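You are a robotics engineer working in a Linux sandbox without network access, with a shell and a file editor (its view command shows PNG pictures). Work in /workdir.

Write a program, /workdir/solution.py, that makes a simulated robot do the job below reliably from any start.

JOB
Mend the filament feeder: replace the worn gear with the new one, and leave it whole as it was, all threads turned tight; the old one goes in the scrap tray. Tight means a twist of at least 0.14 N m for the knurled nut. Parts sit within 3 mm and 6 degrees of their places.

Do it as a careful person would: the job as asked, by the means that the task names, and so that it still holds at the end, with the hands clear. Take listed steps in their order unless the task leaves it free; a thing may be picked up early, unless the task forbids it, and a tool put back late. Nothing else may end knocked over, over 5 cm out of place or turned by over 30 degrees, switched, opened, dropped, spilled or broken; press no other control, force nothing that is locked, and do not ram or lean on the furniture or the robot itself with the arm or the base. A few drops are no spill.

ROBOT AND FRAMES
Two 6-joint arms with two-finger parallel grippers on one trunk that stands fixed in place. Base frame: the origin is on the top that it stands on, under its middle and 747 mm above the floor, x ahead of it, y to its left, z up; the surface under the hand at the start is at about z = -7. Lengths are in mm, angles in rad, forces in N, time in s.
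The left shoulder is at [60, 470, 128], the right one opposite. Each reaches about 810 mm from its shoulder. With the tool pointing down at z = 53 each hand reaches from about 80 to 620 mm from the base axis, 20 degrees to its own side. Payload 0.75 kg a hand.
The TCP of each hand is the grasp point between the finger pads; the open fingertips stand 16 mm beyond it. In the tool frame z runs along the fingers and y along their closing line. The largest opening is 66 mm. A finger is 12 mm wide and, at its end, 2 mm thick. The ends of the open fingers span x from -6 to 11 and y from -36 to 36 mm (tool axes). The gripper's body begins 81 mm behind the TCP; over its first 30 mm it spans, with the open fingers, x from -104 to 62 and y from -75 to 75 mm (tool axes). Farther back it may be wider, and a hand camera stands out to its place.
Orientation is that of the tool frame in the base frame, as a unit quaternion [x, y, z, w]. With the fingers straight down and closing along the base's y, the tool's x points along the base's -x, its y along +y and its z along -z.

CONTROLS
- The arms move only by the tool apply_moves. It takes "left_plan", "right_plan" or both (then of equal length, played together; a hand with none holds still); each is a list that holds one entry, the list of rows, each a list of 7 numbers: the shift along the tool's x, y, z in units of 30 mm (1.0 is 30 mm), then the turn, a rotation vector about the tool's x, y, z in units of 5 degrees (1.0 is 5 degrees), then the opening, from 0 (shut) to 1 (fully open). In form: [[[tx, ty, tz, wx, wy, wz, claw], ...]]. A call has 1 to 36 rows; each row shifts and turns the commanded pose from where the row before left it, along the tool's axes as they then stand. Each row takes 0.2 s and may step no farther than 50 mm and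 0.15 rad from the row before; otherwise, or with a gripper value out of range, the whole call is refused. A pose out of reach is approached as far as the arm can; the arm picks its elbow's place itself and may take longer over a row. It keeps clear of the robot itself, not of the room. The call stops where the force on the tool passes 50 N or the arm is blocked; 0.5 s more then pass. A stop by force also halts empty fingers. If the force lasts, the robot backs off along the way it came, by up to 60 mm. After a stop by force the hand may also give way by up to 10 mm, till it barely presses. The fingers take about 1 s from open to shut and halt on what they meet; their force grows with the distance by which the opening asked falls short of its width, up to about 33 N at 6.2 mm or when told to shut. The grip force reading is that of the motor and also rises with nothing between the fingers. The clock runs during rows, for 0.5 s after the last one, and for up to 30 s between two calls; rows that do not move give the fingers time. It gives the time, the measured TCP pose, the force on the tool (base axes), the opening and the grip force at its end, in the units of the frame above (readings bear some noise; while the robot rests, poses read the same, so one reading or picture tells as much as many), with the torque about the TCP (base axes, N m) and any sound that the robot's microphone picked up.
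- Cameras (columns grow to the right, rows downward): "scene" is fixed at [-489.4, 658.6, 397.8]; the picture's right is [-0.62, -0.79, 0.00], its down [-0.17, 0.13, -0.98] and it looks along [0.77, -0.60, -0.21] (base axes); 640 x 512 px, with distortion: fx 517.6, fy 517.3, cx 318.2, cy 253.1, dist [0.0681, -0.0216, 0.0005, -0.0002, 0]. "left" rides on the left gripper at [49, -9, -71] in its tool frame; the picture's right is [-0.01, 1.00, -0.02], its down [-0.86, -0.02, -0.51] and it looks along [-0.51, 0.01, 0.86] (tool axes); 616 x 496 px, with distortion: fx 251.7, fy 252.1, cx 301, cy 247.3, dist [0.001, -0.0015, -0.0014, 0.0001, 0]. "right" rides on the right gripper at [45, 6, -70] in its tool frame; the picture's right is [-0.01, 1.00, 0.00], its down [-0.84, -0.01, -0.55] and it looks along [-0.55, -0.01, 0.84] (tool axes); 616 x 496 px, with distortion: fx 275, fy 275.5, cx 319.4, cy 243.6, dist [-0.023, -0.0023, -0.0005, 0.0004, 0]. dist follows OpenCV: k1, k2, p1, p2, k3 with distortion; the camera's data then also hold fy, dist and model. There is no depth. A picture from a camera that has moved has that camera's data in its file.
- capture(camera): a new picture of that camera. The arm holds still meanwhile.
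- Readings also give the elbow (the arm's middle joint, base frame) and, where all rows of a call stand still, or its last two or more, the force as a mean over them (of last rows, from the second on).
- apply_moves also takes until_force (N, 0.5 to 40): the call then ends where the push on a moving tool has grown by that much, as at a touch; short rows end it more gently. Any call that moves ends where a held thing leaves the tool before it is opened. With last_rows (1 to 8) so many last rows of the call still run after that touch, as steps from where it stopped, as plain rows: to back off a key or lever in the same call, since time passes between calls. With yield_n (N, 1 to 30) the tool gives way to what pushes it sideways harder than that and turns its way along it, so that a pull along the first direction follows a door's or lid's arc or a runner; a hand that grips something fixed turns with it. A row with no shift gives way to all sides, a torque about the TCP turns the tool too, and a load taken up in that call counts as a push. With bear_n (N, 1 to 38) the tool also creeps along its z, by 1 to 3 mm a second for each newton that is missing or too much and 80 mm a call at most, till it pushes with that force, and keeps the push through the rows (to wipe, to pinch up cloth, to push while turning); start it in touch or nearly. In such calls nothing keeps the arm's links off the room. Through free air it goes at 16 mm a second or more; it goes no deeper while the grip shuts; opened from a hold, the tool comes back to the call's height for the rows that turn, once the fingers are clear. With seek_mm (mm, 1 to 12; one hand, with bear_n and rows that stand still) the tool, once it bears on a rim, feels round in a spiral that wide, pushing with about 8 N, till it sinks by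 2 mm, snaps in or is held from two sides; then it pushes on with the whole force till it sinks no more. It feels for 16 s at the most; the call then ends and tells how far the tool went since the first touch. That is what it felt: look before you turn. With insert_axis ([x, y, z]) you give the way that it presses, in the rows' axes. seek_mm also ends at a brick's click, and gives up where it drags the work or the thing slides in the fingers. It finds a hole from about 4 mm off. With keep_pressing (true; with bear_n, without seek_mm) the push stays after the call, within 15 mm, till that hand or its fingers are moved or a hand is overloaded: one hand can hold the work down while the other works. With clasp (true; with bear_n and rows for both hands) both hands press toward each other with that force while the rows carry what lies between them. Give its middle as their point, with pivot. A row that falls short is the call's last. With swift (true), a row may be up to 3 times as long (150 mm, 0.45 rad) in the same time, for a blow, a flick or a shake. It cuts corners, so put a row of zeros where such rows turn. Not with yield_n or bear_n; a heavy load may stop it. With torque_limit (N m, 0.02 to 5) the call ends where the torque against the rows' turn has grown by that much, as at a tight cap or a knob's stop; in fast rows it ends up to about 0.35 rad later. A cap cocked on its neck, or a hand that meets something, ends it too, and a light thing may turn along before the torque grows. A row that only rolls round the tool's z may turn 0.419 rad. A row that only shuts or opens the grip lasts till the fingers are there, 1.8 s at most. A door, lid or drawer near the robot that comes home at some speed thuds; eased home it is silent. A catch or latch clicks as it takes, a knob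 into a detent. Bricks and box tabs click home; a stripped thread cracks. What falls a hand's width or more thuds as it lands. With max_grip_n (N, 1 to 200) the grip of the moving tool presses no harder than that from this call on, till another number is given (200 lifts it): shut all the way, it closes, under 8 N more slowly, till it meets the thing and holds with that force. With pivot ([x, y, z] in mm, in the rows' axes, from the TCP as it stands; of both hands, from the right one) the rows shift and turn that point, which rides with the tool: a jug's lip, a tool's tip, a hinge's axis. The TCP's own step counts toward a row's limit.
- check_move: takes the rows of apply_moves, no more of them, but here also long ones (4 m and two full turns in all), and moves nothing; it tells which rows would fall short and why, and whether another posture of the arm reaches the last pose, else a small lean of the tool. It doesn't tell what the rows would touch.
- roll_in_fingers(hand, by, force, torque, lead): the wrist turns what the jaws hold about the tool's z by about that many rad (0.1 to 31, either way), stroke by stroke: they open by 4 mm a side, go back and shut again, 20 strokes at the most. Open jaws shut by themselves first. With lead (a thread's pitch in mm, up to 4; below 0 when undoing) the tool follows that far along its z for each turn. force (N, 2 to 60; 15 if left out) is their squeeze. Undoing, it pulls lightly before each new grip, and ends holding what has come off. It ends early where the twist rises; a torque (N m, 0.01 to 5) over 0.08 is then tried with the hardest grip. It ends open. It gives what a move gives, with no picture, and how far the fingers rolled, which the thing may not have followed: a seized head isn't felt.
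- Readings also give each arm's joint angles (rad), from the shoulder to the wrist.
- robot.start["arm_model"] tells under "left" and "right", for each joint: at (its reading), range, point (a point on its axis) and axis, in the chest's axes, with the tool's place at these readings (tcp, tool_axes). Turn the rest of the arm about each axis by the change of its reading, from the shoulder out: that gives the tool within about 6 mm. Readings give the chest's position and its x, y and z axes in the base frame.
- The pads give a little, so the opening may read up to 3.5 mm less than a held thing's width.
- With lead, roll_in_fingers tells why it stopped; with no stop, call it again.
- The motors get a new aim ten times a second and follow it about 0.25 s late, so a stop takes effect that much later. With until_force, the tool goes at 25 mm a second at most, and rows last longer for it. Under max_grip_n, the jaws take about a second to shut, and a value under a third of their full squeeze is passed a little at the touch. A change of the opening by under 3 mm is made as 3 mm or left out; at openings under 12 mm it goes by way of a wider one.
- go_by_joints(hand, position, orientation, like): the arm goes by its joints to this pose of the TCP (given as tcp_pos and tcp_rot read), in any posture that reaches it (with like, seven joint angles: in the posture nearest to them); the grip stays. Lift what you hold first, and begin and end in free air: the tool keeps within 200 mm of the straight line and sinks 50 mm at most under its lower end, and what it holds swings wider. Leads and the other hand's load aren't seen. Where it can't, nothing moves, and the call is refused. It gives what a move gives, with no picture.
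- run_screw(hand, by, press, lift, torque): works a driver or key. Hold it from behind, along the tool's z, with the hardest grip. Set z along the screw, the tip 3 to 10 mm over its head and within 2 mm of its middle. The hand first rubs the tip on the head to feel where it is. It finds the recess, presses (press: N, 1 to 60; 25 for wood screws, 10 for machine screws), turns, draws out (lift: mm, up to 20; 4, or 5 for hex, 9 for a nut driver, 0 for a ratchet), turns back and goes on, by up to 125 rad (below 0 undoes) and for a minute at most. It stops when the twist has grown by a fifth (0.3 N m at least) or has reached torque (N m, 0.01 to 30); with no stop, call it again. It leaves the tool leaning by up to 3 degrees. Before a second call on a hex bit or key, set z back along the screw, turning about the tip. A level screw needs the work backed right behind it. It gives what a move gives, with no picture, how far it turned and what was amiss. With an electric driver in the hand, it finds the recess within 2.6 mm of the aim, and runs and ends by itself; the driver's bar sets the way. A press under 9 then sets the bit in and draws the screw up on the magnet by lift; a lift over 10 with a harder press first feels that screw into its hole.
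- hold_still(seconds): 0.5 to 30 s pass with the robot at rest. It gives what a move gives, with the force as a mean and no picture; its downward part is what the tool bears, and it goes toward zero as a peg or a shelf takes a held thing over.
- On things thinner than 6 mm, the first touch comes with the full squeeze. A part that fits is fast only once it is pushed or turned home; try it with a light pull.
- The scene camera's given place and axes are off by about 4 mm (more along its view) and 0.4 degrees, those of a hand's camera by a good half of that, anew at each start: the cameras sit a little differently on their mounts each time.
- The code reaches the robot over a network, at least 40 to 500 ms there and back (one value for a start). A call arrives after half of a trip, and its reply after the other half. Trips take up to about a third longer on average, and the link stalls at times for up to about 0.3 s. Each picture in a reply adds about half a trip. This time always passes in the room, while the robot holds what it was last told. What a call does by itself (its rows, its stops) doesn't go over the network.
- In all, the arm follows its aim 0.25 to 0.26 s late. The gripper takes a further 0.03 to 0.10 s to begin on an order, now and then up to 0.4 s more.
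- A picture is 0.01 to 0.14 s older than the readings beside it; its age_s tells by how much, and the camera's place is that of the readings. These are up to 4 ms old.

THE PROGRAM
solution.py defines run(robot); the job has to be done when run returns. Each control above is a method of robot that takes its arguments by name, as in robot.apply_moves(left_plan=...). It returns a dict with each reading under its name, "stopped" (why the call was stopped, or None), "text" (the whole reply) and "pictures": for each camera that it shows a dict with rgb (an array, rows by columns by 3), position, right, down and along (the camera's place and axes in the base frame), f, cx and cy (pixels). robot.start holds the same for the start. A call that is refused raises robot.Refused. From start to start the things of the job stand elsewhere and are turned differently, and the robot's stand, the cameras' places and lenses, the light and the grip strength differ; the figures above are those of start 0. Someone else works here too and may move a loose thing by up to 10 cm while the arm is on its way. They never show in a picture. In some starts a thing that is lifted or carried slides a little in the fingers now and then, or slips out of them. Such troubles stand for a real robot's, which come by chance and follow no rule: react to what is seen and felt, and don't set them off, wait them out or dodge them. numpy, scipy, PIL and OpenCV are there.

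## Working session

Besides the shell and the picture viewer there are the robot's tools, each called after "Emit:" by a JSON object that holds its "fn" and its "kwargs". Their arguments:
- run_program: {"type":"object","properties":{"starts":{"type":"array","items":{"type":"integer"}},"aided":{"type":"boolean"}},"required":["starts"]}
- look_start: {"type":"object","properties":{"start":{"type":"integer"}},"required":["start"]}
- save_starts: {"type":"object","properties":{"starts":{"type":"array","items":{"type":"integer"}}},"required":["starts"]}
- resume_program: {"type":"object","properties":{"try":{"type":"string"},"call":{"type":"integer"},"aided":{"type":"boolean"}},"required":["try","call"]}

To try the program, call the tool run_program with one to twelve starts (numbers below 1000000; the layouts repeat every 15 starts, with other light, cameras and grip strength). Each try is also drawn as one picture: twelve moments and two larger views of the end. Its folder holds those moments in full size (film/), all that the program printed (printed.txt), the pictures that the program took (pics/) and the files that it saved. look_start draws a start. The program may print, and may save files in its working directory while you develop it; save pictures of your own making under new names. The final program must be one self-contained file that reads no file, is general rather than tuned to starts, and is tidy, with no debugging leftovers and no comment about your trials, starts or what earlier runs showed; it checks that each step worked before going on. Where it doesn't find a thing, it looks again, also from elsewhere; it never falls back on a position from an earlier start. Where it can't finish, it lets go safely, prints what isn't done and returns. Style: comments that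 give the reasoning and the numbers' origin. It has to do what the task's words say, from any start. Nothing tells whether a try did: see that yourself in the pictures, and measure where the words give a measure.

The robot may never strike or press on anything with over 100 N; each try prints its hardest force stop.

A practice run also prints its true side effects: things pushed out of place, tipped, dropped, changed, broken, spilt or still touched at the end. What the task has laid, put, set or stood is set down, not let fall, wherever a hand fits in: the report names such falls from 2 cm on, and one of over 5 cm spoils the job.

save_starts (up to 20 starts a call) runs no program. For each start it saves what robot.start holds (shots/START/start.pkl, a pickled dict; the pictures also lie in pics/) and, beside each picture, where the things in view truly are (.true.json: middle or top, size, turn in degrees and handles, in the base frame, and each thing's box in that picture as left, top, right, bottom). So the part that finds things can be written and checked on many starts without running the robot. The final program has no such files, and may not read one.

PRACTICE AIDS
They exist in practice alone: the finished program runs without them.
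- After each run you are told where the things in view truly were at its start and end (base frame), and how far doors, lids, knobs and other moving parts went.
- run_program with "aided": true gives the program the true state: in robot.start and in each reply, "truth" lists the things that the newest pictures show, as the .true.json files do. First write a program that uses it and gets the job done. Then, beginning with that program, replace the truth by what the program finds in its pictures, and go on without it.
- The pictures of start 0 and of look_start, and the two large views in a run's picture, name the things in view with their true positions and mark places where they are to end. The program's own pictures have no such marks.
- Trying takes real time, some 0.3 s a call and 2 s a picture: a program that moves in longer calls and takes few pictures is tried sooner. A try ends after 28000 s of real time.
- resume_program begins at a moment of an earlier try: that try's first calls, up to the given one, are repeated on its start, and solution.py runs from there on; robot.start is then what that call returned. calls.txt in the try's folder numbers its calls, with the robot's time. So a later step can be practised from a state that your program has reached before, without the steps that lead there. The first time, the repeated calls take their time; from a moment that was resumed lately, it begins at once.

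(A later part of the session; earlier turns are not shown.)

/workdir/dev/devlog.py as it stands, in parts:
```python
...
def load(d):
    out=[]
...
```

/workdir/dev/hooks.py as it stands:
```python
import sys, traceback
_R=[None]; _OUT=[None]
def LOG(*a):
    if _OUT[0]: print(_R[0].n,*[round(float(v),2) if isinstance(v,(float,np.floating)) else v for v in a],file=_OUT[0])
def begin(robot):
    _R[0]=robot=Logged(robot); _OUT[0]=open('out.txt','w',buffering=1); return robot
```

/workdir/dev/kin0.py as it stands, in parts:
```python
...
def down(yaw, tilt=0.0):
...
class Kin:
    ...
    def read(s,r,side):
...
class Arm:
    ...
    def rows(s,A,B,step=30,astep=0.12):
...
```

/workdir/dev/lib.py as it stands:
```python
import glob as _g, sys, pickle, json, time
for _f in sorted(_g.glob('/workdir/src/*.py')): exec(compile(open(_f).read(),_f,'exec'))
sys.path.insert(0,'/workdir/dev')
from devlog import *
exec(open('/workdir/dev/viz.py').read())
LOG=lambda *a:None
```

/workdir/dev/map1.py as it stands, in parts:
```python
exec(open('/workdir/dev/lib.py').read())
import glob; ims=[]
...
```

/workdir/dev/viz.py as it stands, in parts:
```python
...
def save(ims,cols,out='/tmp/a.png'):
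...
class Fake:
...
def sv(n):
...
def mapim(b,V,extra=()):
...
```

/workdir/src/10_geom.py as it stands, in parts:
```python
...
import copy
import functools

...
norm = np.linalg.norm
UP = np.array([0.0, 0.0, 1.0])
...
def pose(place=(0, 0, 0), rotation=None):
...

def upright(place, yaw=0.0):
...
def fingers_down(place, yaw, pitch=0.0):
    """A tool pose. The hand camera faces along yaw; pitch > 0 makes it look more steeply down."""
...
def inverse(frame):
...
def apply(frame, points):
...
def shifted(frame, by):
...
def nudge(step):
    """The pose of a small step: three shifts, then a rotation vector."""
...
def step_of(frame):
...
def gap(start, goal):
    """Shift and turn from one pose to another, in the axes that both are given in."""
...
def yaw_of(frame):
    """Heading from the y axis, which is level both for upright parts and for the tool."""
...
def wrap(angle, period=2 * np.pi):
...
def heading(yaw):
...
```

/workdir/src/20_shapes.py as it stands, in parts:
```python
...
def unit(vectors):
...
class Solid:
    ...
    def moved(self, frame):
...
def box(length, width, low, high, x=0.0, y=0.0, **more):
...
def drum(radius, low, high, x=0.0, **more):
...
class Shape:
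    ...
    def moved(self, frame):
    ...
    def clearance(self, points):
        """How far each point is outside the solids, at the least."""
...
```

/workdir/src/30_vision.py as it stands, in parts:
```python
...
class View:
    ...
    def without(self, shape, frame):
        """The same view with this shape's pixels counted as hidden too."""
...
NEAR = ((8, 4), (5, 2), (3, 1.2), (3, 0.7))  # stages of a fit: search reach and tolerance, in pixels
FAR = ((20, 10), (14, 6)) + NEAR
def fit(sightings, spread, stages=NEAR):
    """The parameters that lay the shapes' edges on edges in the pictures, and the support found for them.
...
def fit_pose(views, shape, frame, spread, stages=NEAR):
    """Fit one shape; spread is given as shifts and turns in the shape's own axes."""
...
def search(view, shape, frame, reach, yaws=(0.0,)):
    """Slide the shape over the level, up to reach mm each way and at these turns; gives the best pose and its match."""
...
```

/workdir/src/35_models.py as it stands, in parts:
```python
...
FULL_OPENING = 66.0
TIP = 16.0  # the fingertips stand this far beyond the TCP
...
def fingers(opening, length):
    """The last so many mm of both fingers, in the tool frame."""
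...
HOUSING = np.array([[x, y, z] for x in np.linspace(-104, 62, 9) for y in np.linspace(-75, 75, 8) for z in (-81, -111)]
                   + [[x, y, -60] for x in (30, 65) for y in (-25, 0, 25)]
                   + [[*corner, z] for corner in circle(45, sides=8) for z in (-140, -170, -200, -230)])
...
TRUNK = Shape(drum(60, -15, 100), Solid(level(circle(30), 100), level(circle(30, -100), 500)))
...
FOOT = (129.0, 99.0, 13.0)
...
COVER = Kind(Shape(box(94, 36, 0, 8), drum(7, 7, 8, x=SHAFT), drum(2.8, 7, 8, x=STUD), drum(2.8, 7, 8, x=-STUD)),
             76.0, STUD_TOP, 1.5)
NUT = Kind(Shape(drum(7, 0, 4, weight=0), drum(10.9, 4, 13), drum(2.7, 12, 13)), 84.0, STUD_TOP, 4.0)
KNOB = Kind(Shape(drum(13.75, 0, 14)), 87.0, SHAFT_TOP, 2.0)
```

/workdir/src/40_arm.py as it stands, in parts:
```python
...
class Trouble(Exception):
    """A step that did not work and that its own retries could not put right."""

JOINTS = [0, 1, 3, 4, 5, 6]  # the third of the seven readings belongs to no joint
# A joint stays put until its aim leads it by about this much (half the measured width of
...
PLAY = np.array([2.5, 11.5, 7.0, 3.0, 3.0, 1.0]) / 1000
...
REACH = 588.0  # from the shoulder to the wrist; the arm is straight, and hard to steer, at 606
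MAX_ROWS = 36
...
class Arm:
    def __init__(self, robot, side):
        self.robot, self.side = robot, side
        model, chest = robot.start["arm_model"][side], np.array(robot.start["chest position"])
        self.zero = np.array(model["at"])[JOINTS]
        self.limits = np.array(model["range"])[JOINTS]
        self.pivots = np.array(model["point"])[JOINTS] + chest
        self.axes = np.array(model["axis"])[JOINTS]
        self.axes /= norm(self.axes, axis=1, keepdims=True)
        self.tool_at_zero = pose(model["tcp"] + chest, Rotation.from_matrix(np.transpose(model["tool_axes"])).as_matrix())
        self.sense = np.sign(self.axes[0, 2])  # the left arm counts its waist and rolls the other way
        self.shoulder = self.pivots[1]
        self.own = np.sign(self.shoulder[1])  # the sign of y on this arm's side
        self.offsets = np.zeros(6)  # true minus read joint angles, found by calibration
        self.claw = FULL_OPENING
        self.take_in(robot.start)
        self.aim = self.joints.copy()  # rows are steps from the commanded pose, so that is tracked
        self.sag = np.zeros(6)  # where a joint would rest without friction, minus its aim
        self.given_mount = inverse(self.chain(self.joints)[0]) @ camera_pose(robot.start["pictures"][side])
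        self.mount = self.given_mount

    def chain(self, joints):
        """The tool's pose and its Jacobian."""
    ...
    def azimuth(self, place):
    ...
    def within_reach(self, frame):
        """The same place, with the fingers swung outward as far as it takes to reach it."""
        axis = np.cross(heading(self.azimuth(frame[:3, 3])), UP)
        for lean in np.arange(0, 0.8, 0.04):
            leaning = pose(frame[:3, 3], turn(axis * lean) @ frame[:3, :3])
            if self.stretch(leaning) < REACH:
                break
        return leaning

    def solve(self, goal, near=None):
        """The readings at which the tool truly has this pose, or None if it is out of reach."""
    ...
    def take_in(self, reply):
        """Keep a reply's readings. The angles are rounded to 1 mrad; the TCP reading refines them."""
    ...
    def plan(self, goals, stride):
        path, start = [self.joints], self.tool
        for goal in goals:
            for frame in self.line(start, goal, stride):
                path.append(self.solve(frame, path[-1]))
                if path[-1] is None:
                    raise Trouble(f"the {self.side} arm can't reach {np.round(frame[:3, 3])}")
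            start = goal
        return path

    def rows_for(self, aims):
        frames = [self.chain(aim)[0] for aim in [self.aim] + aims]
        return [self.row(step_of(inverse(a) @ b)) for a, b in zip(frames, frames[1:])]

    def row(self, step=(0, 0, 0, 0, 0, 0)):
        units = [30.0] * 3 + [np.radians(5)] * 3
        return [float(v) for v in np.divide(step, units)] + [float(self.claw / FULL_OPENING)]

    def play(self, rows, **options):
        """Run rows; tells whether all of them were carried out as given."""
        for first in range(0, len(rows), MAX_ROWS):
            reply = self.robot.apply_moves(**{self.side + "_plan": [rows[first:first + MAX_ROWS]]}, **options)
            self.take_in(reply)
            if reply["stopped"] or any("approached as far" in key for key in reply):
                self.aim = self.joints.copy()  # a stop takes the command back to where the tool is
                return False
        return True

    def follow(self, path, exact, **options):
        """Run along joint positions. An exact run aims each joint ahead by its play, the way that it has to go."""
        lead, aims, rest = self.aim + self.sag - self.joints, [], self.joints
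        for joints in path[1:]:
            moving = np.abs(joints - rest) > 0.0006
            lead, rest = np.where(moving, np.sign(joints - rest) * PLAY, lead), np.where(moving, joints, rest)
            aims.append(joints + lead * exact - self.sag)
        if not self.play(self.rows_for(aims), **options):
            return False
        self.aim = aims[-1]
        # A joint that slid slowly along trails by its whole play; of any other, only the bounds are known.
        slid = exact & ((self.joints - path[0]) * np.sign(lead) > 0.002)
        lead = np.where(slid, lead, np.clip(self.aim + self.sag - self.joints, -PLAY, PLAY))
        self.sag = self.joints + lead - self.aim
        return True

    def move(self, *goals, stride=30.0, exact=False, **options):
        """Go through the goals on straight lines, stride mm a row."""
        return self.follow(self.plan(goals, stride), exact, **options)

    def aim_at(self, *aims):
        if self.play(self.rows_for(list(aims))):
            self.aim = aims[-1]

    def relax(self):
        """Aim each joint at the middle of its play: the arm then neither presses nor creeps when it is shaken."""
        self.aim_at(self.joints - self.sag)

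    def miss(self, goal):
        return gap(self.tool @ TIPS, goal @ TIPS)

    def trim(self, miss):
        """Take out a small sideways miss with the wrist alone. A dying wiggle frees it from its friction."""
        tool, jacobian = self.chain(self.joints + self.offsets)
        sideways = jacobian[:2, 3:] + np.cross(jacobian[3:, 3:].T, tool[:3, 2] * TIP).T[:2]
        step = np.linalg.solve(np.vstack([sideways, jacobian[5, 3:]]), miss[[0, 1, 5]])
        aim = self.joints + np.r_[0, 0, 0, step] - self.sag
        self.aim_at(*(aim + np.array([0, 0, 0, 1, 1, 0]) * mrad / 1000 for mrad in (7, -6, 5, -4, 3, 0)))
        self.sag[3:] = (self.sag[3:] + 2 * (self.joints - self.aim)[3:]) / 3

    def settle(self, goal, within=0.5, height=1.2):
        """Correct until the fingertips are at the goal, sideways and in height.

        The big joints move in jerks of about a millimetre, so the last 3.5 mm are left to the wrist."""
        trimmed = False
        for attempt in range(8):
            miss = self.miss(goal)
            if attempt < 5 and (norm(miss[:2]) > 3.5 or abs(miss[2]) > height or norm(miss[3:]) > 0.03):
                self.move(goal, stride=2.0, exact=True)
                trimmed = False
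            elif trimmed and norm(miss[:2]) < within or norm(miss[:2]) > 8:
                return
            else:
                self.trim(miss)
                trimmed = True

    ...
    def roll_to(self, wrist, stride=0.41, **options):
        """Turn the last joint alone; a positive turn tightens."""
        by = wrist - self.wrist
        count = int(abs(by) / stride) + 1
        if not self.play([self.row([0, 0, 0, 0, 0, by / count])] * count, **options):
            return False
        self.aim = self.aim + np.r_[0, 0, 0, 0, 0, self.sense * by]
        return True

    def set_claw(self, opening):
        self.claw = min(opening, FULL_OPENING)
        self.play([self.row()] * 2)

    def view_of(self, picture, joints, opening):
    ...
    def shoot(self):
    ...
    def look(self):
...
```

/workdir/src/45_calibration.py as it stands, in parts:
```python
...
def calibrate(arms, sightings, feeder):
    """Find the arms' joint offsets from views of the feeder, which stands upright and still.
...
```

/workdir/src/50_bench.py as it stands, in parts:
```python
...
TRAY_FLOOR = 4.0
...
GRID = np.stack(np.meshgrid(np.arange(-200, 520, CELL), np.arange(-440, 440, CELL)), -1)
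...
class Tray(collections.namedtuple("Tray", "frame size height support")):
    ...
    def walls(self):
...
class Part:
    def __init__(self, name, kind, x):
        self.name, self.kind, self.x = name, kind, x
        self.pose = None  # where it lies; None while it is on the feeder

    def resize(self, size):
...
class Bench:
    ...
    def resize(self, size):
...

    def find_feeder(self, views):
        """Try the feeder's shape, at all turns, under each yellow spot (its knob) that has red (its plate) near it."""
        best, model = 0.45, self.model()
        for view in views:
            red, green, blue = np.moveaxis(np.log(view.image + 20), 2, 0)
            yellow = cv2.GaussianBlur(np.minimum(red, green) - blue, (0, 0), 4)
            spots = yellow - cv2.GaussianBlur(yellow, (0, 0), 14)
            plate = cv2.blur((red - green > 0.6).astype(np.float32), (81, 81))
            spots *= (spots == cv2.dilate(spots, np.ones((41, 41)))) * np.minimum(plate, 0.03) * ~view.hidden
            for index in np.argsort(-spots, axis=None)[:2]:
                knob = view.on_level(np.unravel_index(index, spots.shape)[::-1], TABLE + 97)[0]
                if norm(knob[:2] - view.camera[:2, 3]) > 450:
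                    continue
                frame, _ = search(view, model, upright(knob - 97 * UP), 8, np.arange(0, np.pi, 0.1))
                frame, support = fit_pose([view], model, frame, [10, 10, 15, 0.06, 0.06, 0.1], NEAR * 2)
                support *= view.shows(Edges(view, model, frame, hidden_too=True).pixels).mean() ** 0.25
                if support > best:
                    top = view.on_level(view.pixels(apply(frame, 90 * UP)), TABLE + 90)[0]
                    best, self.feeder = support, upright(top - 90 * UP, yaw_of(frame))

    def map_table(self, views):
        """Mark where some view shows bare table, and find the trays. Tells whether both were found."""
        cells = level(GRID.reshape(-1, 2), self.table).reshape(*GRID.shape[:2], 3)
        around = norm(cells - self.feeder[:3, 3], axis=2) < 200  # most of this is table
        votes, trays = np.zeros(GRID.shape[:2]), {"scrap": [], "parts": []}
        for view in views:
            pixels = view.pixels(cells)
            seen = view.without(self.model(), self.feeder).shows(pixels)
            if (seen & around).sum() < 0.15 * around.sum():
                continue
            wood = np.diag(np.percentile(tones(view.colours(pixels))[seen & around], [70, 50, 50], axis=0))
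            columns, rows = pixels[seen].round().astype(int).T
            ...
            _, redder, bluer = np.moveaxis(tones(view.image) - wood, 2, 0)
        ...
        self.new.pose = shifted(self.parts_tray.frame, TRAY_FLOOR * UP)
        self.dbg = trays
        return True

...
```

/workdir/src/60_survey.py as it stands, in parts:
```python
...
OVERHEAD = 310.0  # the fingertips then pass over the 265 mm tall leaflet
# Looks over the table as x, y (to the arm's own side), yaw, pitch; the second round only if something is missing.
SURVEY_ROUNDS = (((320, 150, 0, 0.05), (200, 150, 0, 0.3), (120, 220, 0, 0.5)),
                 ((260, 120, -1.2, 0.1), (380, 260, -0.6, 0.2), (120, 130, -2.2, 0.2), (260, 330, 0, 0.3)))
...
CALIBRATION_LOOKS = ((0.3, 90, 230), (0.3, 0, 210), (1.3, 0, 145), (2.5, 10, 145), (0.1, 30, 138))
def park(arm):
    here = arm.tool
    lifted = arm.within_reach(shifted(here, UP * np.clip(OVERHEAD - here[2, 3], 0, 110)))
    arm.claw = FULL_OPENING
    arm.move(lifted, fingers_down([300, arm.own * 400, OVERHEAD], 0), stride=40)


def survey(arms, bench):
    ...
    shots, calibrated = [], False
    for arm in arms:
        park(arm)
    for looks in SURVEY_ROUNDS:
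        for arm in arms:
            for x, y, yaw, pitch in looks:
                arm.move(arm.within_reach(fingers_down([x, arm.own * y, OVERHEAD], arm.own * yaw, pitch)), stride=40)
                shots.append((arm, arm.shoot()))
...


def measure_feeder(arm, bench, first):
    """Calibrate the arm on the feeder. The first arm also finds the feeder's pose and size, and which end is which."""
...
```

```bash
cd /workdir && python - <<'E'
s=open('src/40_arm.py').read()
s=s.replace('''JOINTS = [0''','''class Slip(Exception):
    """What the fingers held has left them."""


JOINTS = [0''',1)
s=s.replace('''        self.claw = FULL_OPENING
''','''        self.claw, self.held_width, self.heard, self.parked = FULL_OPENING, None, "", False
''',1)
s=s.replace('''path.append(self.solve(frame, path[-1]))''','''path.append(self.solve(self.within_reach(frame), path[-1]))''')
s=s.replace("np.arange(0, 0.8, 0.04)","np.arange(0, 0.9, 0.01)")
i=s.index("    def rows_for"); j=s.index("    def row(")
s=s[:i]+'''    def rows_for(self, aims):
        frames = [self.chain(self.aim)[0]]
        for before, aim in zip([self.aim] + aims, aims):
            step = gap(frames[-1], self.chain(aim)[0])
            count = 1 + int(max(norm(step[:3]) / 45, norm(step[3:]) / 0.135))  # a row may take 50 mm and 0.15 rad
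            frames += [self.chain(joints)[0] for joints in np.linspace(before, aim, count + 1)[1:]]
        return [self.row(step_of(inverse(a) @ b)) for a, b in zip(frames, frames[1:])]

'''+s[j:]
i=s.index("    def play"); j=s.index("    def aim_at")
s=s[:i]+'''    def play(self, rows, **options):
        """Run rows; tells whether all of them were carried out as given."""
        self.parked = False
        for first in range(0, len(rows), MAX_ROWS):
            reply = self.robot.apply_moves(**{self.side + "_plan": [rows[first:first + MAX_ROWS]]}, **options)
            self.take_in(reply)
            self.heard += str(reply.get("heard", ""))
            cut_short = reply["stopped"] or any("approached as far" in key for key in reply)
            LOG_PLAY(self, reply)
            if cut_short:
                self.aim = self.joints.copy()  # a stop takes the command back to where the tool is
            if self.held_width and self.opening < self.held_width - 5:
                self.held_width = None
                raise Slip
            if cut_short:
                return False
        return True

    def follow(self, path, exact, **options):
        """Run along joint positions. An exact run aims each joint ahead by its play, the way that it has to go."""
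        lead, aims, rest = self.aim + self.sag - self.joints, [], self.joints
        for joints in path[1:]:
            moving = np.abs(joints - rest) > 0.0006
            lead, rest = np.where(moving, np.sign(joints - rest) * PLAY, lead), np.where(moving, joints, rest)
            aims.append(joints + lead.clip(-PLAY, PLAY) * exact - self.sag)
        if not self.aim_at(*aims, **options):
            return False
        # A joint that slid slowly along trails by its whole play; of any other, only the bounds are known.
        slid = exact & ((self.joints - path[0]) * np.sign(lead) > 0.002)
        lead = np.where(slid, lead, self.aim + self.sag - self.joints).clip(-PLAY, PLAY)
        self.sag = self.joints + lead - self.aim
        return True

    def move(self, *goals, stride=30.0, exact=False, **options):
        """Go through the goals on straight lines, stride mm a row."""
        return self.follow(self.plan(goals, stride), exact, **options)

    def rise(self, by, stride=5.0):
        self.move(shifted(self.tool, by * UP), stride=stride, exact=True)

    def lower(self, goal, force=9.0):
        """Go down to the goal, or until something is in the way; gives the height that is left.

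        The joints' friction alone can stop a move, so a stop counts only if a second go gets no farther."""
        if self.tool[2, 3] - goal[2, 3] > 16:
            self.move(shifted(goal, 10 * UP), stride=5.0, exact=True, until_force=force + 3)
        sag = self.sag
        for _ in range(6):
            before = self.tool[2, 3]
            if self.move(goal, stride=2.0, exact=True, until_force=force) or before - self.tool[2, 3] < 1.5:
                break
        left = self.tool[2, 3] - goal[2, 3]
        if left > 3:
            self.sag = sag  # it was held up, which says nothing of its sag
        return left

    def push(self, by):
        """Shift the aim alone: against something fixed, that adds some 1.5 N for each mm."""
        aim = self.solve(shifted(self.chain(self.aim + self.offsets)[0], by), self.aim)
        if aim is None:
            raise Trouble(f"the {self.side} arm is at the end of its reach")
        self.aim_at(*np.linspace(self.aim, aim, 4)[1:])

'''+s[j:]
s=s.replace('''    def aim_at(self, *aims):
        if self.play(self.rows_for(list(aims))):
            self.aim = aims[-1]
''','''    def aim_at(self, *aims, **options):
        rows, self.aim = self.rows_for(list(aims)), aims[-1]
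        return self.play(rows, **options)
''')
s=s.replace("self.sag[3:] = (self.sag[3:] + 2 * (self.joints - self.aim)[3:]) / 3","self.sag = np.r_[self.sag[:3], (self.sag + 2 * (self.joints - self.aim))[3:] / 3]")
s=s.replace('''        trimmed = False
        for attempt in range(8):
            miss = self.miss(goal)
            if attempt < 5 and''','''        trimmed, unloaded = False, self.force[2]
        for attempt in range(8):
            miss = self.miss(goal)
            free = attempt < 5 and self.force[2] < unloaded + 12  # beyond that, it stands on something
            if free and''')
s=s.replace('''        if not self.play([self.row([0, 0, 0, 0, 0, by / count])] * count, **options):
            return False
        self.aim = self.aim + np.r_[0, 0, 0, 0, 0, self.sense * by]
        return True
''','''        self.aim = self.aim + np.r_[0, 0, 0, 0, 0, self.sense * by]
        return self.play([self.row([0, 0, 0, 0, 0, by / count])] * count, **options)
''')
s=s.replace('''        self.claw = min(opening, FULL_OPENING)
        self.play([self.row()] * 2)
''','''        self.claw, self.held_width = min(opening, FULL_OPENING), None
        self.play([self.row()] * 2)

    def grip(self, width):
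        """Shut the fingers; tells whether they hold something of this width. The pads give by up to 3.5 mm."""
        self.set_claw(0)
        if width - 4.5 < self.opening < width + 2.5:
            self.held_width = self.opening
        return self.held_width is not None

    def bear(self, force, **options):
        """Press straight down, whichever way the hand leans."""
        self.play([self.row()] * 5, bear_n=force, insert_axis=[float(v) for v in -self.tool[2, :3]], **options)
        self.aim = self.joints.copy()  # the robot has moved the command along with the tool
''')
open('src/40_arm.py','w').write(s)

s=open('src/60_survey.py').read()
s=s.replace("(120, 220, 0, 0.5)","(90, 220, 0, 0.5)")
s=s.replace('''    here = arm.tool
    lifted = arm.within_reach(shifted(here, UP * np.clip(OVERHEAD - here[2, 3], 0, 110)))
    arm.claw = FULL_OPENING
    arm.move(lifted, fingers_down([300, arm.own * 400, OVERHEAD], 0), stride=40)
''','''    if not arm.parked:
        lifted = shifted(arm.tool, UP * np.clip(OVERHEAD - arm.tool[2, 3], 0, 110))
        arm.move(lifted, fingers_down([300, arm.own * 400, OVERHEAD], 0), stride=40)
        arm.parked = True
''')
s=s.replace("arm.move(arm.within_reach(fingers_down([x, arm.own * y, OVERHEAD], arm.own * yaw, pitch)), stride=40)","arm.move(fingers_down([x, arm.own * y, OVERHEAD], arm.own * yaw, pitch), stride=40)")
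s=s.replace('''            for arm in arms:
                shots += [(arm, shot) for shot in measure_feeder(arm, bench, first=arm is arms[0])]
                park(arm)
''','''            shots += measure_feeder(arms[::-1], bench)
''')
s=s.replace('''    for arm in arms:
        park(arm)
    for looks in SURVEY_ROUNDS:
''','''    for looks in SURVEY_ROUNDS:
        for arm in arms:
            park(arm)
''')
s=s[:s.index("def measure_feeder")]+'''def measure_feeder(arms, bench):
    """Calibrate the arms on the feeder, and find its pose, its size and which end is which. Gives the shots taken."""
    model, feeder, shots = bench.model(), bench.feeder, []
    ways, sightings, votes = [pose(), upright([0, 0, 0], np.pi)], [[], []], np.zeros(2)
    for arm, other in zip(arms, arms[::-1]):
        park(other)
        agreeing = 0
        for count, (yaw, setback, height) in enumerate(CALIBRATION_LOOKS * 2):
            if count >= len(CALIBRATION_LOOKS) and agreeing >= 4:
                break
            if height < 200 and not agreeing:
                continue  # too low for a hand whose place is still some centimetres uncertain
            yaw = arm.azimuth(feeder[:3, 3]) + arm.own * (yaw - 0.3 * (count // len(CALIBRATION_LOOKS)))
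            arm.move(fingers_down(feeder[:3, 3] + height * UP - setback * heading(yaw), yaw))
            shots.append((arm, arm.shoot()))
            view = arm.view_of(*shots[-1][1])
            reach, yaws = (15, (-0.03, 0, 0.03)) if agreeing else (50, np.arange(-0.2, 0.21, 0.05))
            for k, way in enumerate(ways):
                start, _ = search(view, model, feeder @ way, reach, yaws)
                seen, support = max((fit_pose([view], model, start, [20, 20, 20, 0.1, 0.1, 0.1], stages)
                                     for stages in (NEAR * 2, FAR)), key=lambda result: result[1])
                if support > 0.45:
                    sightings[k].append((arm, arm.joints, inverse(view.camera) @ seen))
                    votes[k] += support
            if votes.any():
                k = votes.argmax()
                found, size, errors = calibrate(arms, sightings[k], bench.feeder @ ways[k])
                feeder = found @ ways[k]
                agreeing = sum(owner is arm and error < 2.5 for (owner, _, _), error in zip(sightings[k], errors))
        if agreeing < 4:
            raise Trouble(f"the {arm.side} camera's views of the feeder do not agree")
    LOG('calibrated', votes, found[:3, 3], bench.size * size, [np.degrees(arm.offsets) for arm in arms], errors)
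    bench.feeder = found
    bench.resize(bench.size * size)
    return shots


'''
open('src/60_survey.py','w').write(s)

s=open('src/50_bench.py').read().replace("        self.dbg = trays\n","")
s=s.replace('''    def find_feeder''','''    def seat_of(self, part):
        return self.feeder @ part.seat

    def place_of(self, part):
        return self.seat_of(part) if part.pose is None else part.pose

    def loose_parts(self, without):
        return [part for part in self.parts if part.pose is not None and part is not without]

    def obstacles(self, without):
        fixed = TRUNK + self.model(without).moved(self.feeder) + self.scrap_tray.walls() + self.parts_tray.walls()
        return sum((part.shape.moved(part.pose) for part in self.loose_parts(without)), fixed)

    def refit(self, view, without=None):
        """The feeder isn't fixed, so it is followed from picture to picture. Gives how far it seems to have risen."""
        model = self.model(without)
        for reach, yaws in ((4, (0,)), (40, np.arange(-0.4, 0.41, 0.05))):
            frame, _ = search(view, model, self.feeder, reach, yaws)
            frame, support = fit_pose([view], model, frame, [3, 3, 3, 0.005, 0.005, 0.02], NEAR * 2)
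            if support > 0.42:
                top = apply(frame, 90 * UP) - 90 * UP
                risen, self.feeder = top[2] - self.feeder[2, 3], upright(top, yaw_of(frame))
                LOG('  refit', support, top, np.degrees(yaw_of(frame)))
                return risen
        LOG('  refit FAILED', support)
        return None

    def height_on_peg(self, view, part):
        """How far above its seat the view shows the part, or None if it doesn't show it there."""
        frame, support = max((fit_pose([view], part.shape, shifted(self.seat_of(part), lift * UP), [0.3, 0.3, 2, 0, 0, 0])
                              for lift in (0, 3.5)), key=lambda result: result[1])
        LOG('  on peg', part.name, support, frame[:3, 3] - self.seat_of(part)[:3, 3])
        return frame[2, 3] - self.seat_of(part)[2, 3] if support > 0.38 else None

    def locate(self, view, part, reach):
        """Look for a loose part within reach of where it was; tells whether it is there."""
        view = view.without(self.model(), self.feeder)
        for other in self.loose_parts(part):
            view = view.without(other.shape, other.pose)
        yaws = np.arange(-1, 1.01, 0.1) * min(reach / 60, np.pi / 2) if part.kind is COVER else (0,)
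        frame, match = search(view, part.shape, part.pose, reach, yaws)
        frame, support = fit_pose([view], part.shape, frame, [3, 3, 1.5, 0, 0, 0.1 * (part.kind is COVER)], NEAR * 2)
        LOG('  locate', part.name, reach, match, support, frame[:3, 3], frame[:3, 3] - part.pose[:3, 3])
        if support > 0.42:
            part.pose = frame
        return support > 0.42

    def free_spots(self, part, arms, shared=False):
        """A few places on bare table for the part, near the feeder and in easy reach (of both arms, if shared)."""
        room = self.room - part.length / 2
        for other in self.loose_parts(part):
            room = np.minimum(room, norm(GRID - other.pose[:2, 3], axis=2) - (other.length + part.length) / 2)
        away = norm(GRID - self.feeder[:2, 3], axis=2)
        radii = [norm(GRID - arm.shoulder[:2], axis=2) for arm in arms]
        for radius in [np.maximum(*radii) - 100] if shared else radii:
            # The open fingers need 20 mm beside a part; more is better, should it be knocked.
            cost = np.abs(away - 150) + np.abs(radius - 400) / 4 + 5 * np.maximum(40 - room, 0)
            cost[(room < 18) | (radius < 220) | (radius > 560) | (away < 110) | (norm(GRID, axis=2) < 130)] = np.inf
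            for _ in range(2):
                if np.isfinite(cost.min()):
                    spot = GRID.reshape(-1, 2)[cost.argmin()]
                    yield upright([*spot, self.table]), cost.min() / 50
                    cost[norm(GRID - spot, axis=2) < 50] = np.inf

    def find_feeder''')
open('src/50_bench.py','w').write(s)
E
cat > src/70_grasps.py <<'E'
# ---------------------------------------------------------------------------
# Grasps: which hand carries a part, and how it is turned at either end of the way.
# ---------------------------------------------------------------------------

PINCH = pose([2, 0, TIP - 4])  # the middle of the pads' ends, which goes on a part's axis
PITCHES = np.arange(-5, 6) * 0.13
STEP = np.pi / 12
Grasp = collections.namedtuple("Grasp", "arm pitch turn")  # turn: the hand's yaw, from the part's own


def hand_on(part, frame, grasp):
    """The tool's pose on the upright part. A leaning pad's corner dips, so the hand stays higher for it."""
    height = part.hold + 4 * np.cos(grasp.pitch) + 6 * abs(np.sin(grasp.pitch))
    return fingers_down(frame[:3, 3] + height * UP, yaw_of(frame) + grasp.turn, grasp.pitch) @ inverse(PINCH)


def pose_cost(arm, tool, opening, obstacles, table, lift=0.0):
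    """How awkward a pose is, for the arm's reach and for the room round the hand; infinite if it can't be had."""
    stretch = max(arm.stretch(tool), arm.stretch(shifted(tool, lift * UP)))
    twist = wrap(yaw_of(tool) - arm.azimuth(tool[:3, 3]))
    if not 200 < stretch < REACH - 4 or abs(twist) > 2.6:
        return np.inf
    housing = apply(tool, HOUSING)
    housing_room = min(obstacles.clearance(housing).min(), housing[:, 2].min() - table)
    finger_room = obstacles.clearance(apply(tool, fingers(round(opening), 75).points)).min()
    if housing_room < -5 or finger_room < -1 or arm.solve(tool) is None:
        return np.inf
    return (max(stretch - 540, 0) / 25) ** 2 + (max(25 - housing_room, 0) / 8) ** 2 + max(3.5 - finger_room, 0) ** 2 / 2 \
        + (twist / 2.5) ** 2


def grasps_at(arms, bench, part, frame, lift):
    """The costs of all ways to hold the part at this place and to lift it straight."""
    obstacles, costs = bench.obstacles(part), {}
    for arm, pitch, step in itertools.product(arms, PITCHES, range(24)):
        grasp = Grasp(arm, pitch, step * STEP)
        cost = pose_cost(arm, hand_on(part, frame, grasp), part.width + 8, obstacles, bench.table, lift)
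        if np.isfinite(cost):
            costs[grasp] = cost + 8 * abs(pitch)
    return costs


def plan_carry(arms, bench, part, targets, to_seat):
    """The best grasp where the part is, target, and grasp there; None if no one hand can do it.

    The hand keeps its lean, as the part has to stay upright. It can hold the cover only across its
    width, and the cover and the knob go back on the feeder turned as they came off."""
    starts = grasps_at(arms, bench, part, bench.place_of(part), 15 + part.travel * (part.pose is None))
    if part.kind is COVER:
        starts = {grasp: cost for grasp, cost in starts.items() if abs(np.sin(grasp.turn)) < 0.01}
    kept = 3 if to_seat and part.kind in (COVER, KNOB) else 2  # how much of a grasp is the same at both ends
    cheapest = {grasp[:kept]: grasp for grasp in sorted(starts, key=starts.get, reverse=True)}
    plans = [(starts[cheapest[end[:kept]]] + cost + extra, cheapest[end[:kept]], target, end)
             for target, extra in targets
             for end, cost in grasps_at(arms, bench, part, target, 15 + part.travel * to_seat).items()
             if end[:kept] in cheapest]
    LOG_PLAN(part, plans)
    return min(plans, key=lambda plan: plan[0])[1:] if plans else None


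E
cat > src/80_job.py <<'E'
# ---------------------------------------------------------------------------
# The repair.
# ---------------------------------------------------------------------------

SEAT, SCRAP, ASIDE = "on the feeder", "in the scrap tray", "aside"
STROKE = 2.7  # the wrist turns this far either way; its stops are at 3.05
TIGHT = 0.28  # N m: twice what is asked, as the reading is only good to about 0.05; the feeder turns along at 0.45


class Repair:
    def __init__(self, robot):
        self.arms = [Arm(robot, side) for side in ("left", "right")]
        self.bench = Bench()
        self.grip = None  # the held part's pose in the tool frame

    def steps(self):
        bench = self.bench
        yield "find the feeder and the trays", self.survey
        yield "pull the knob off", lambda: self.carry(bench.knob, ASIDE)
        for nut in bench.nuts:
            yield f"undo the {nut.name}", lambda nut=nut: self.carry(nut, ASIDE)
        yield "lift the cover off", lambda: self.carry(bench.cover, ASIDE)
        yield "put the worn gear in the scrap tray", lambda: self.carry(bench.worn, SCRAP)
        yield "fit the new gear", lambda: self.carry(bench.new, SEAT)
        yield "put the cover back", lambda: self.carry(bench.cover, SEAT)
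        for nut in bench.nuts:
            yield f"put the {nut.name} back", lambda nut=nut: self.carry(nut, SEAT)
            yield f"tighten the {nut.name}", lambda nut=nut: self.screw_down(nut)
        yield "press the knob back on", lambda: self.carry(bench.knob, SEAT)

    def survey(self):
        self.arms = survey(self.arms, self.bench)
        self.hunt(self.bench.new)

    def travel(self, arm, goal):
        """Go up, over the feeder's height to above the goal, and down to it; gives the height that is left."""
        for other in self.arms:
            if other is not arm:
                park(other)
        clear = self.bench.table + 101 * self.bench.size + TIP + 27  # a held gear hangs 12 mm below the fingertips
        miss = gap(arm.tool, goal)
        if norm(miss[:2]) > 8 or norm(miss[3:]) > 0.1:
            if arm.tool[2, 3] < clear - 5:
                arm.rise(clear - arm.tool[2, 3], stride=12.0)
            arm.move(shifted(goal, UP * max(clear - goal[2, 3], 0)), stride=16.0 if arm.held_width else 30.0)
        return arm.lower(goal)

    def carry(self, part, where):
        """Take a part somewhere, starting afresh whenever it isn't where it was, or slips."""
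        bench = self.bench
        for _ in range(10):
            LOG('=== carry', part.name, where)
            targets = {SEAT: [(bench.seat_of(part), 0)], ASIDE: bench.free_spots(part, self.arms),
                       SCRAP: [(shifted(bench.scrap_tray.frame, TRAY_FLOOR * UP), 0)]}[where]
            plan, leg = plan_carry(self.arms, bench, part, targets, where is SEAT), where
            if plan is None:  # one hand sets it down where the other can take over
                plan, leg = plan_carry(self.arms, bench, part, bench.free_spots(part, self.arms, shared=True), False), ASIDE
            if plan is None:
                raise Trouble(f"no hand can get at the {part.name}")
            start, target, end = plan
            try:
                if not self.take(part, start):
                    self.hunt(part)
                elif (self.put_on(part, end) if leg is SEAT else self.set_down(part, target, end)) and leg is where:
                    return
            except Slip:
                LOG('SLIP', part.name, start.arm.tool[:3, 3])
                part.pose = upright([*start.arm.tool[:2, 3], bench.table], yaw_of(start.arm.tool @ self.grip))
                self.hunt(part)
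        raise Trouble(f"the {part.name} could not be put {where}")

    def hunt(self, part):
        """Look for a part that has been moved or has fallen."""
        bench = self.bench
        part.pose = bench.place_of(part)
        place = part.pose[:3, 3]
        arm = min(self.arms, key=lambda arm: norm(place - arm.shoulder))
        arm.claw = FULL_OPENING
        for yaw in (0.3, 2.0, -1.4):
            yaw = arm.azimuth(place) + arm.own * yaw
            self.travel(arm, fingers_down([*place[:2], bench.table + 180] + 50 * heading(yaw), yaw))
            view = arm.look()
            if norm(place[:2] - bench.seat_of(part)[:2, 3]) < 30 and bench.height_on_peg(view, part) is not None:
                part.pose = None
                return
            if bench.locate(view, part, 130):
                return
        raise Trouble(f"the {part.name} is nowhere to be seen")

    def find(self, view, part):
        """The part's pose as this view shows it, if it is about where it should be."""
        bench = self.bench
        if part.pose is not None:
            return part.pose if bench.locate(view, part, 12) else None
        bench.refit(view)
        height = bench.height_on_peg(view, part)
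        return None if height is None else shifted(bench.seat_of(part), height * UP)

    def take(self, part, grasp):
        """Grip a part and lift it clear; tells whether it was there to be gripped."""
        arm, bench, seated = grasp.arm, self.bench, part.pose is None
        arm.claw = min(part.width + (8 if seated else 18), FULL_OPENING)
        frame = bench.place_of(part)
        self.travel(arm, shifted(hand_on(part, frame, grasp), UP * max(22, seated * (part.travel + 5))))
        frame = self.find(arm.look(), part)
        if frame is None:
            return False
        goal = hand_on(part, frame, grasp)
        if norm(arm.miss(goal)[:2]) > 2:
            arm.settle(shifted(goal, UP * (arm.tool[2, 3] - goal[2, 3] - 2)), within=1.0, height=3.0)
        left = arm.lower(goal)
        frame = self.find(arm.look(), part)
        LOG('  lowered', left)
        if left > 4 or frame is None:
            arm.rise(25)
            return False
        arm.settle(hand_on(part, frame, grasp), within=0.5 if seated else 1.0)
        if seated and part.kind is NUT:
            self.unscrew(arm, part)
        elif not self.close_on(arm, part, frame):
            arm.set_claw(part.width + 8)
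            arm.rise(25)
            return False
        elif seated:
            self.pull_off(arm, part)
        if seated:
            part.pose = frame
            arm.rise(part.travel + 4, stride=4.0)
        return True

    def close_on(self, arm, part, frame):
        gripped = arm.grip(part.width)
        self.grip = inverse(arm.tool) @ frame
        self.grip[1, 3] = 0  # the fingers centre it
        LOG('  grip', part.name, gripped, arm.opening, self.grip[:3, 3])
        return gripped

    def see_grip(self, arm, view, part):
        """Measure how the part sits in the fingers, where it may have slid."""
        pinch = arm.tool @ PINCH
        starts = [arm.tool @ self.grip, search(view, part.shape, arm.tool @ self.grip, 8)[0]]
        best = 0.0
        for start, tilt in itertools.product(starts, (0.01, 0.2)):
            held = inverse(pinch) @ start
            step, support = fit(lambda x: [(view, part.shape, pinch @ nudge(x) @ held)], [3, 1, 2, 0.01, tilt, 0.02], NEAR * 2)
            LOG('    in hand', tilt, support, step * [1, 1, 1, 57, 57, 57])
            if support > best + 0.04:  # a freer fit has to be clearly better
                best, found = support, PINCH @ nudge(step) @ held
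        if best > 0.35:
            self.grip = found
        LOG('  in hand', part.name, best, self.grip[:3, 3])

    def draw(self, arm, part, most):
        """Pull on a gripped part with up to so many N. If it stays fast, or the feeder comes along, go back."""
        start, sag, feeder = arm.tool, arm.sag, self.bench.feeder
        arm.rise(4.5, stride=2.0)
        arm.sag = sag
        for _ in range(10):
            if arm.tool[2, 3] - start[2, 3] > 3.5 or arm.force[2] < -most:
                break
            arm.push(2.5 * UP)
        risen = arm.tool[2, 3] - start[2, 3]
        LOG('  draw', part.name, risen, arm.force, arm.heard)
        if risen > 3.5:
            along = self.bench.refit(arm.look().without(part.shape, arm.tool @ self.grip), part)
            LOG('  along', along)
            if along is not None and risen - along > 2.5:
                return True
            self.bench.feeder = feeder
            arm.move(start, stride=1.5, exact=True)
            arm.sag = sag
        arm.relax()
        return False

    def pull_off(self, arm, part):
        """A push fit can hold more than the feeder's 12 N weight; the other hand then holds the feeder down."""
        if self.draw(arm, part, 22):
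            return
        helper = next(other for other in self.arms if other is not arm)
        way_in = self.way_to_foot(helper, arm)
        helper.claw = 0
        helper.move(*way_in[:-1], stride=25.0)
        helper.settle(way_in[-2], within=2.0, height=3.0)
        left = helper.lower(way_in[-1])
        helper.bear(20, keep_pressing=True)
        LOG('  holding', left, helper.force)
        try:
            came = self.draw(arm, part, 34)
        finally:
            helper.move(*way_in[-2::-1], stride=10.0, exact=True)
            park(helper)
        if not came:
            raise Trouble(f"the {part.name} does not come off")

    def way_to_foot(self, arm, other):
        """Poses that bring the shut fingertips on to the feeder's foot, slanting in under the other hand."""
        bench = self.bench
        other_hand = Shape(box(166, 150, -115, -60, x=-21), drum(45, -240, -115)) + fingers(FULL_OPENING, 75)
        obstacles, poses = bench.obstacles(None) + other_hand.moved(other.tool), []
        for x, y in ((54, 0), (-54, 0), (15, 37), (15, -37), (-30, 37), (-30, -37)):
            tips = apply(bench.feeder, bench.size * np.array([x, y, FOOT[2]])) + 8 * UP
            for swing, lean, roll in itertools.product(np.arange(-4, 5) * 0.25, (0.6, 0.75, 0.9), (-1.57, 0, 1.57)):
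                tool = fingers_down(tips, arm.azimuth(tips) + swing, -lean) @ upright([0, 0, -TIP], roll)
                poses.append((pose_cost(arm, tool, 0, obstacles, bench.table) + lean + swing ** 2 + abs(x * y) / 1000, tool))
        cost, tool = min(poses, key=lambda entry: entry[0])
        LOG('  foot', cost, apply(inverse(bench.feeder), tool[:3, 3]), tool[:3, 2], tool[:3, 0])
        if not np.isfinite(cost):
            raise Trouble("there is no room to hold the feeder down")
        back = -unit(tool[:3, 2] * [1, 1, 0])
        return [shifted(tool, out * back + up * UP) for out, up in ((110, 130), (50, 25), (0, 6), (0, -14))]

    def set_down(self, part, target, grasp):
        """Stand the held part on the table or in a tray, by touch; tells whether it is seen to stand there."""
        arm = grasp.arm
        self.travel(arm, shifted(hand_on(part, target, grasp), 25 * UP))
        self.see_grip(arm, arm.look(), part)
        goal = upright(target[:3, 3], yaw_of(arm.tool @ self.grip)) @ inverse(self.grip)
        left = arm.lower(shifted(goal, -12 * UP), force=7.0)
        arm.relax()
        held = arm.tool @ self.grip
        part.pose = upright(held[:3, 3], yaw_of(held))
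        LOG('  set down', left - 12, part.pose[:3, 3], arm.force)
        arm.set_claw(part.width + 14)
        arm.rise(22)
        return self.bench.locate(arm.look(), part, 8)

    def put_on(self, part, grasp):
        """Slide the held part over its peg and down to its seat; tells whether it is seen to sit there."""
        arm, bench = grasp.arm, self.bench
        above = shifted(hand_on(part, bench.seat_of(part), grasp), (part.travel + 14) * UP)
        arm.heard = ""

        def height():
            return (arm.tool @ self.grip)[2, 3] - bench.seat_of(part)[2, 3]

        for _ in range(5):
            self.travel(arm, above)
            view = arm.look()
            self.see_grip(arm, view, part)
            bench.refit(view.without(part.shape, arm.tool @ self.grip))
            yaw = yaw_of(bench.feeder if part.kind is COVER else arm.tool @ self.grip)
            goal = upright(bench.seat_of(part)[:3, 3], yaw) @ inverse(self.grip)
            above = shifted(goal, (part.travel + 12) * UP)
            arm.move(shifted(goal, (part.travel + 7) * UP), shifted(goal, (part.travel + 2) * UP), stride=1.5, exact=True)
            arm.settle(shifted(goal, (part.travel + 2) * UP))
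            arm.bear(6, seek_mm=3)  # the holes leave about 0.6 mm of play, which is about what the pictures tell
            LOG('  sought', height() - part.travel, arm.miss(goal)[:3] @ bench.feeder[:3, :3], arm.force)
            if height() < part.travel - 3:
                arm.lower(shifted(arm.tool, -(height() + 8) * UP))
                LOG('  down', height(), arm.force)
                if height() < (4.5 if part.kind in (NUT, KNOB) else 2):
                    break
            arm.rise(part.travel + 12 - height(), stride=3.0)
        else:
            raise Trouble(f"the {part.name} does not go on")
        for force in (14, 24, 36) * (part.kind is KNOB):
            if "snap" not in arm.heard:
                arm.move(shifted(arm.tool, -40 * UP), stride=1.5, until_force=force)
                LOG('  press', force, height(), arm.heard)
        arm.relax()
        arm.set_claw(part.width + 8)
        part.pose = None
        arm.rise(max(20, part.travel))
        return self.find(arm.look(), part) is not None

    def regrip_nut(self, arm, nut, wrist):
        """Open, wind the wrist round, and grip the nut dead centre: off centre, a turn drags the feeder about."""
        arm.set_claw(nut.width + 11)
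        arm.relax()
        arm.roll_to(wrist)
        view = arm.look()
        self.bench.refit(view.without(nut.shape, shifted(self.bench.seat_of(nut), 2 * UP)), nut)
        height = self.bench.height_on_peg(view, nut)
        frame = shifted(self.bench.seat_of(nut), UP * (2 if height is None else height))
        arm.settle(fingers_down(frame[:3, 3] + (TIP + nut.hold) * UP, yaw_of(arm.tool)))
        arm.relax()
        if not self.close_on(arm, nut, frame):
            raise Slip
        return height

    def unscrew(self, arm, nut):
        """The thread is 3.9 mm long and a stroke takes 0.7 of that; from 2.7 mm on, a light pull tests it."""
        for _ in range(14):
            height = self.regrip_nut(arm, nut, STROKE)
            arm.roll_to(-STROKE)
            if (height is None or height > 2.7) and self.draw(arm, nut, 7):
                return
        raise Trouble(f"the {nut.name} does not come off")

    def screw_down(self, nut):
        place = self.bench.seat_of(nut)[:3, 3] + (TIP + nut.hold + 4) * UP
        arm = min(self.arms, key=lambda arm: norm(place - arm.shoulder) + 30 * arm.parked)
        arm.claw = nut.width + 11
        self.travel(arm, fingers_down(place, arm.azimuth(place) if arm.parked else yaw_of(arm.tool)))
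        for _ in range(14):
            height = self.regrip_nut(arm, nut, -STROKE)
            free = arm.roll_to(STROKE, torque_limit=0.12)
            LOG('  stroke', height, free, arm.wrist, arm.twist)
            if (not free or arm.twist > 0.12) and self.tighten(arm, nut):
                arm.set_claw(nut.width + 11)
                arm.rise(25)
                self.find(arm.look(), nut)
                return
        raise Trouble(f"the {nut.name} does not get tight")

    def tighten(self, arm, nut):
        height = self.regrip_nut(arm, nut, -1.0)
        twists = []
        while arm.wrist < 1.0 and len(twists) < 60:
            arm.roll_to(arm.wrist + 0.04 * (not twists or twists[-1] < TIGHT))
            twists.append(arm.twist)
            if len(twists) >= 3 and min(twists[-3:]) >= TIGHT:
                break
        LOG('  tighten', height, arm.wrist, np.array(twists))
        return np.mean(twists[-3:]) > 0.22


def run(robot):
    robot = BEGIN(robot)
    repair = Repair(robot)
    steps = list(repair.steps())
    try:
        while steps:
            steps[0][1]()
            steps.pop(0)
            CHECKPOINT(repair, len(steps))
    except (Trouble, robot.Refused) as trouble:
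        LOG('TROUBLE', traceback.format_exc())
        print(f"Stopped: {trouble}. Not done: {'; '.join(name for name, _ in steps)}.")
    for arm in repair.arms:
        park(arm)
E
sed -i 's/^import functools/import functools\nimport itertools/' src/10_geom.py
cat >> dev/hooks.py <<'E'
BEGIN=begin
def LOG_PLAY(a,r):
    st=r['stopped'] or ''; ex={k:v for k,v in r.items() if 'approached' in k or k=='heard'}
    if ex or st and not any(w in st for w in('as much as was asked','it sank')): LOG('    !',a.side,st[:110],ex)
def LOG_PLAN(part,plans):
    if not plans: return LOG('  no plan')
    c,a,t,b=min(plans,key=lambda p:p[0]); LOG('  plan',c,a.arm.side,a.pitch,round(np.degrees(a.turn)),round(np.degrees(b.turn)),t[:3,3],'t',a.arm.reply['time'])
def CHECKPOINT(rp,left):
    b=rp.bench; LOG('CHECKPOINT',left)
    pickle.dump(dict(left=left,arms=[{k:v for k,v in vars(a).items() if k!='robot'} for a in rp.arms],poses=[p.pose for p in b.parts],size=b.size,
        bench={k:(tuple(v) if isinstance(v,tuple) else v) for k,v in vars(b).items() if isinstance(v,(np.ndarray,tuple,float))}),open(f'ck{_R[0].n}.pkl','wb'))
def restore(robot,f):
    d=pickle.load(open('/workdir/runs/'+f,'rb')); rp=Repair.__new__(Repair); rp.grip=None; b=rp.bench=Bench(); b.resize(d['size']); rp.arms=[]
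    for k,v in d['bench'].items(): setattr(b,k,Tray(*v) if 'tray' in k else v)
    for p,q in zip(b.parts,d['poses']): p.pose=q
    for v in d['arms']: a=Arm.__new__(Arm); vars(a).update(v); a.robot=robot; rp.arms.append(a)
    return rp,d['left']
E
python - <<'E'
s=open('/workdir/dev/lib.py').read().replace("LOG=lambda *a:None","exec(open('/workdir/dev/hooks.py').read())"); open('/workdir/dev/lib.py','w').write(s)
E
cat > dev/plan1.py <<'E'
exec(open('/workdir/dev/lib.py').read())
import glob; ims=[]
for f in sorted(glob.glob('/tmp/sv*.pkl')):
    n=f[7:-4]; b,V,S=sv(n); b.map_table(V); st=load(f'runs/019_start{n}')[0]['r']; arms=[Arm(Fake(st),k) for k in('left','right')]; b.new.pose=upright([*S['truth']['new gear']['centre'][:2],b.table+4]); t0=time.time(); out=[]
    LOG=lambda *a: out.append('%.1f%s%+.2f'%(a[1],a[2][0],a[3]) if a[0]=='  plan' else 'foot %.1f'%a[1] if a[0]=='  foot' else 'NONE')
    for p in [b.knob,*b.nuts,b.cover]:
        g,t,e=plan_carry(arms,b,p,b.free_spots(p,arms),False)
        if p is b.knob:
            rp=Repair.__new__(Repair); rp.bench=b; g.arm.joints=g.arm.solve(hand_on(p,b.seat_of(p),g))
            try: rp.way_to_foot([a for a in arms if a is not g.arm][0],g.arm)
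            except Trouble: pass
        p.pose=upright(t[:3,3],e.turn-g.turn)
    ims.append(mapim(b,V,[(p.pose[:3,3],p.length/2) for p in b.loose_parts(None)]))
    plan_carry(arms,b,b.worn,[(shifted(b.scrap_tray.frame,4*UP),0)],False); b.worn.pose=b.scrap_tray.frame
    for p in [b.new,b.cover,b.knob]: plan_carry(arms,b,p,[(b.seat_of(p),0)],True); p.pose=None
    print(n,round(time.time()-t0),*out)
ims.append(draw(V[2],[(TRUNK,pose())],sc=.57))
save(ims,4)
E
python dev/plan1.py
```

```text
15 14 0.0r+0.00 foot 8.4 0.3r+0.00 0.8r+0.00 1.5r+0.00 0.2r+0.00 2.5r-0.13 0.2r+0.00 0.0r+0.00
16 15 0.0l+0.00 foot 7.0 0.3l+0.00 0.4l+0.00 2.1l+0.00 0.0l+0.00 1.8r+0.00 0.0l+0.00 0.0l+0.00
17 15 0.2r+0.00 foot 5.2 0.2r+0.00 0.5l+0.00 1.9r+0.00 0.3r+0.00 3.5l-0.13 0.2r+0.00 0.1r+0.00
19 15 0.1l+0.00 foot 8.8 0.3l+0.00 0.4l+0.00 0.9l+0.00 0.1l+0.00 5.0l+0.00 0.0l+0.00 0.0l+0.00
20 15 0.0r+0.00 foot 8.6 0.3r+0.00 0.6r+0.00 1.2r+0.00 0.6r+0.00 1.0r+0.00 0.2r+0.00 0.0r+0.00
21 16 0.2l+0.00 foot 9.9 0.5r+0.00 0.6l+0.00 2.1l+0.00 0.8r+0.00 0.8l+0.00 0.2l+0.00 0.0l+0.00
22 15 0.3l+0.00 foot 7.5 0.4l+0.00 0.4l+0.00 2.0l+0.00 0.5l+0.00 2.6r+0.00 0.3l+0.00 0.3l+0.00
23 17 0.2r+0.00 foot 9.2 0.4r+0.00 0.7r+0.00 2.3r+0.00 0.8r+0.00 1.0r+0.00 0.2r+0.00 0.2r+0.00
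26 17 0.0l+0.00 foot 7.7 0.4l+0.00 1.0l+0.00 1.6l+0.00 2.2r+0.00 0.6l+0.00 0.0l+0.00 0.0l+0.00
28 16 0.0r+0.00 foot 7.9 0.3r+0.00 0.3r+0.00 1.0r+0.00 4.0r-0.13 0.7r+0.00 0.1r+0.00 0.0r+0.00
29 17 0.0l+0.00 foot 10.2 0.3l+0.00 0.3r+0.00 0.8l+0.00 0.1l+0.00 2.5l-0.13 0.0l+0.00 0.0l+0.00
```

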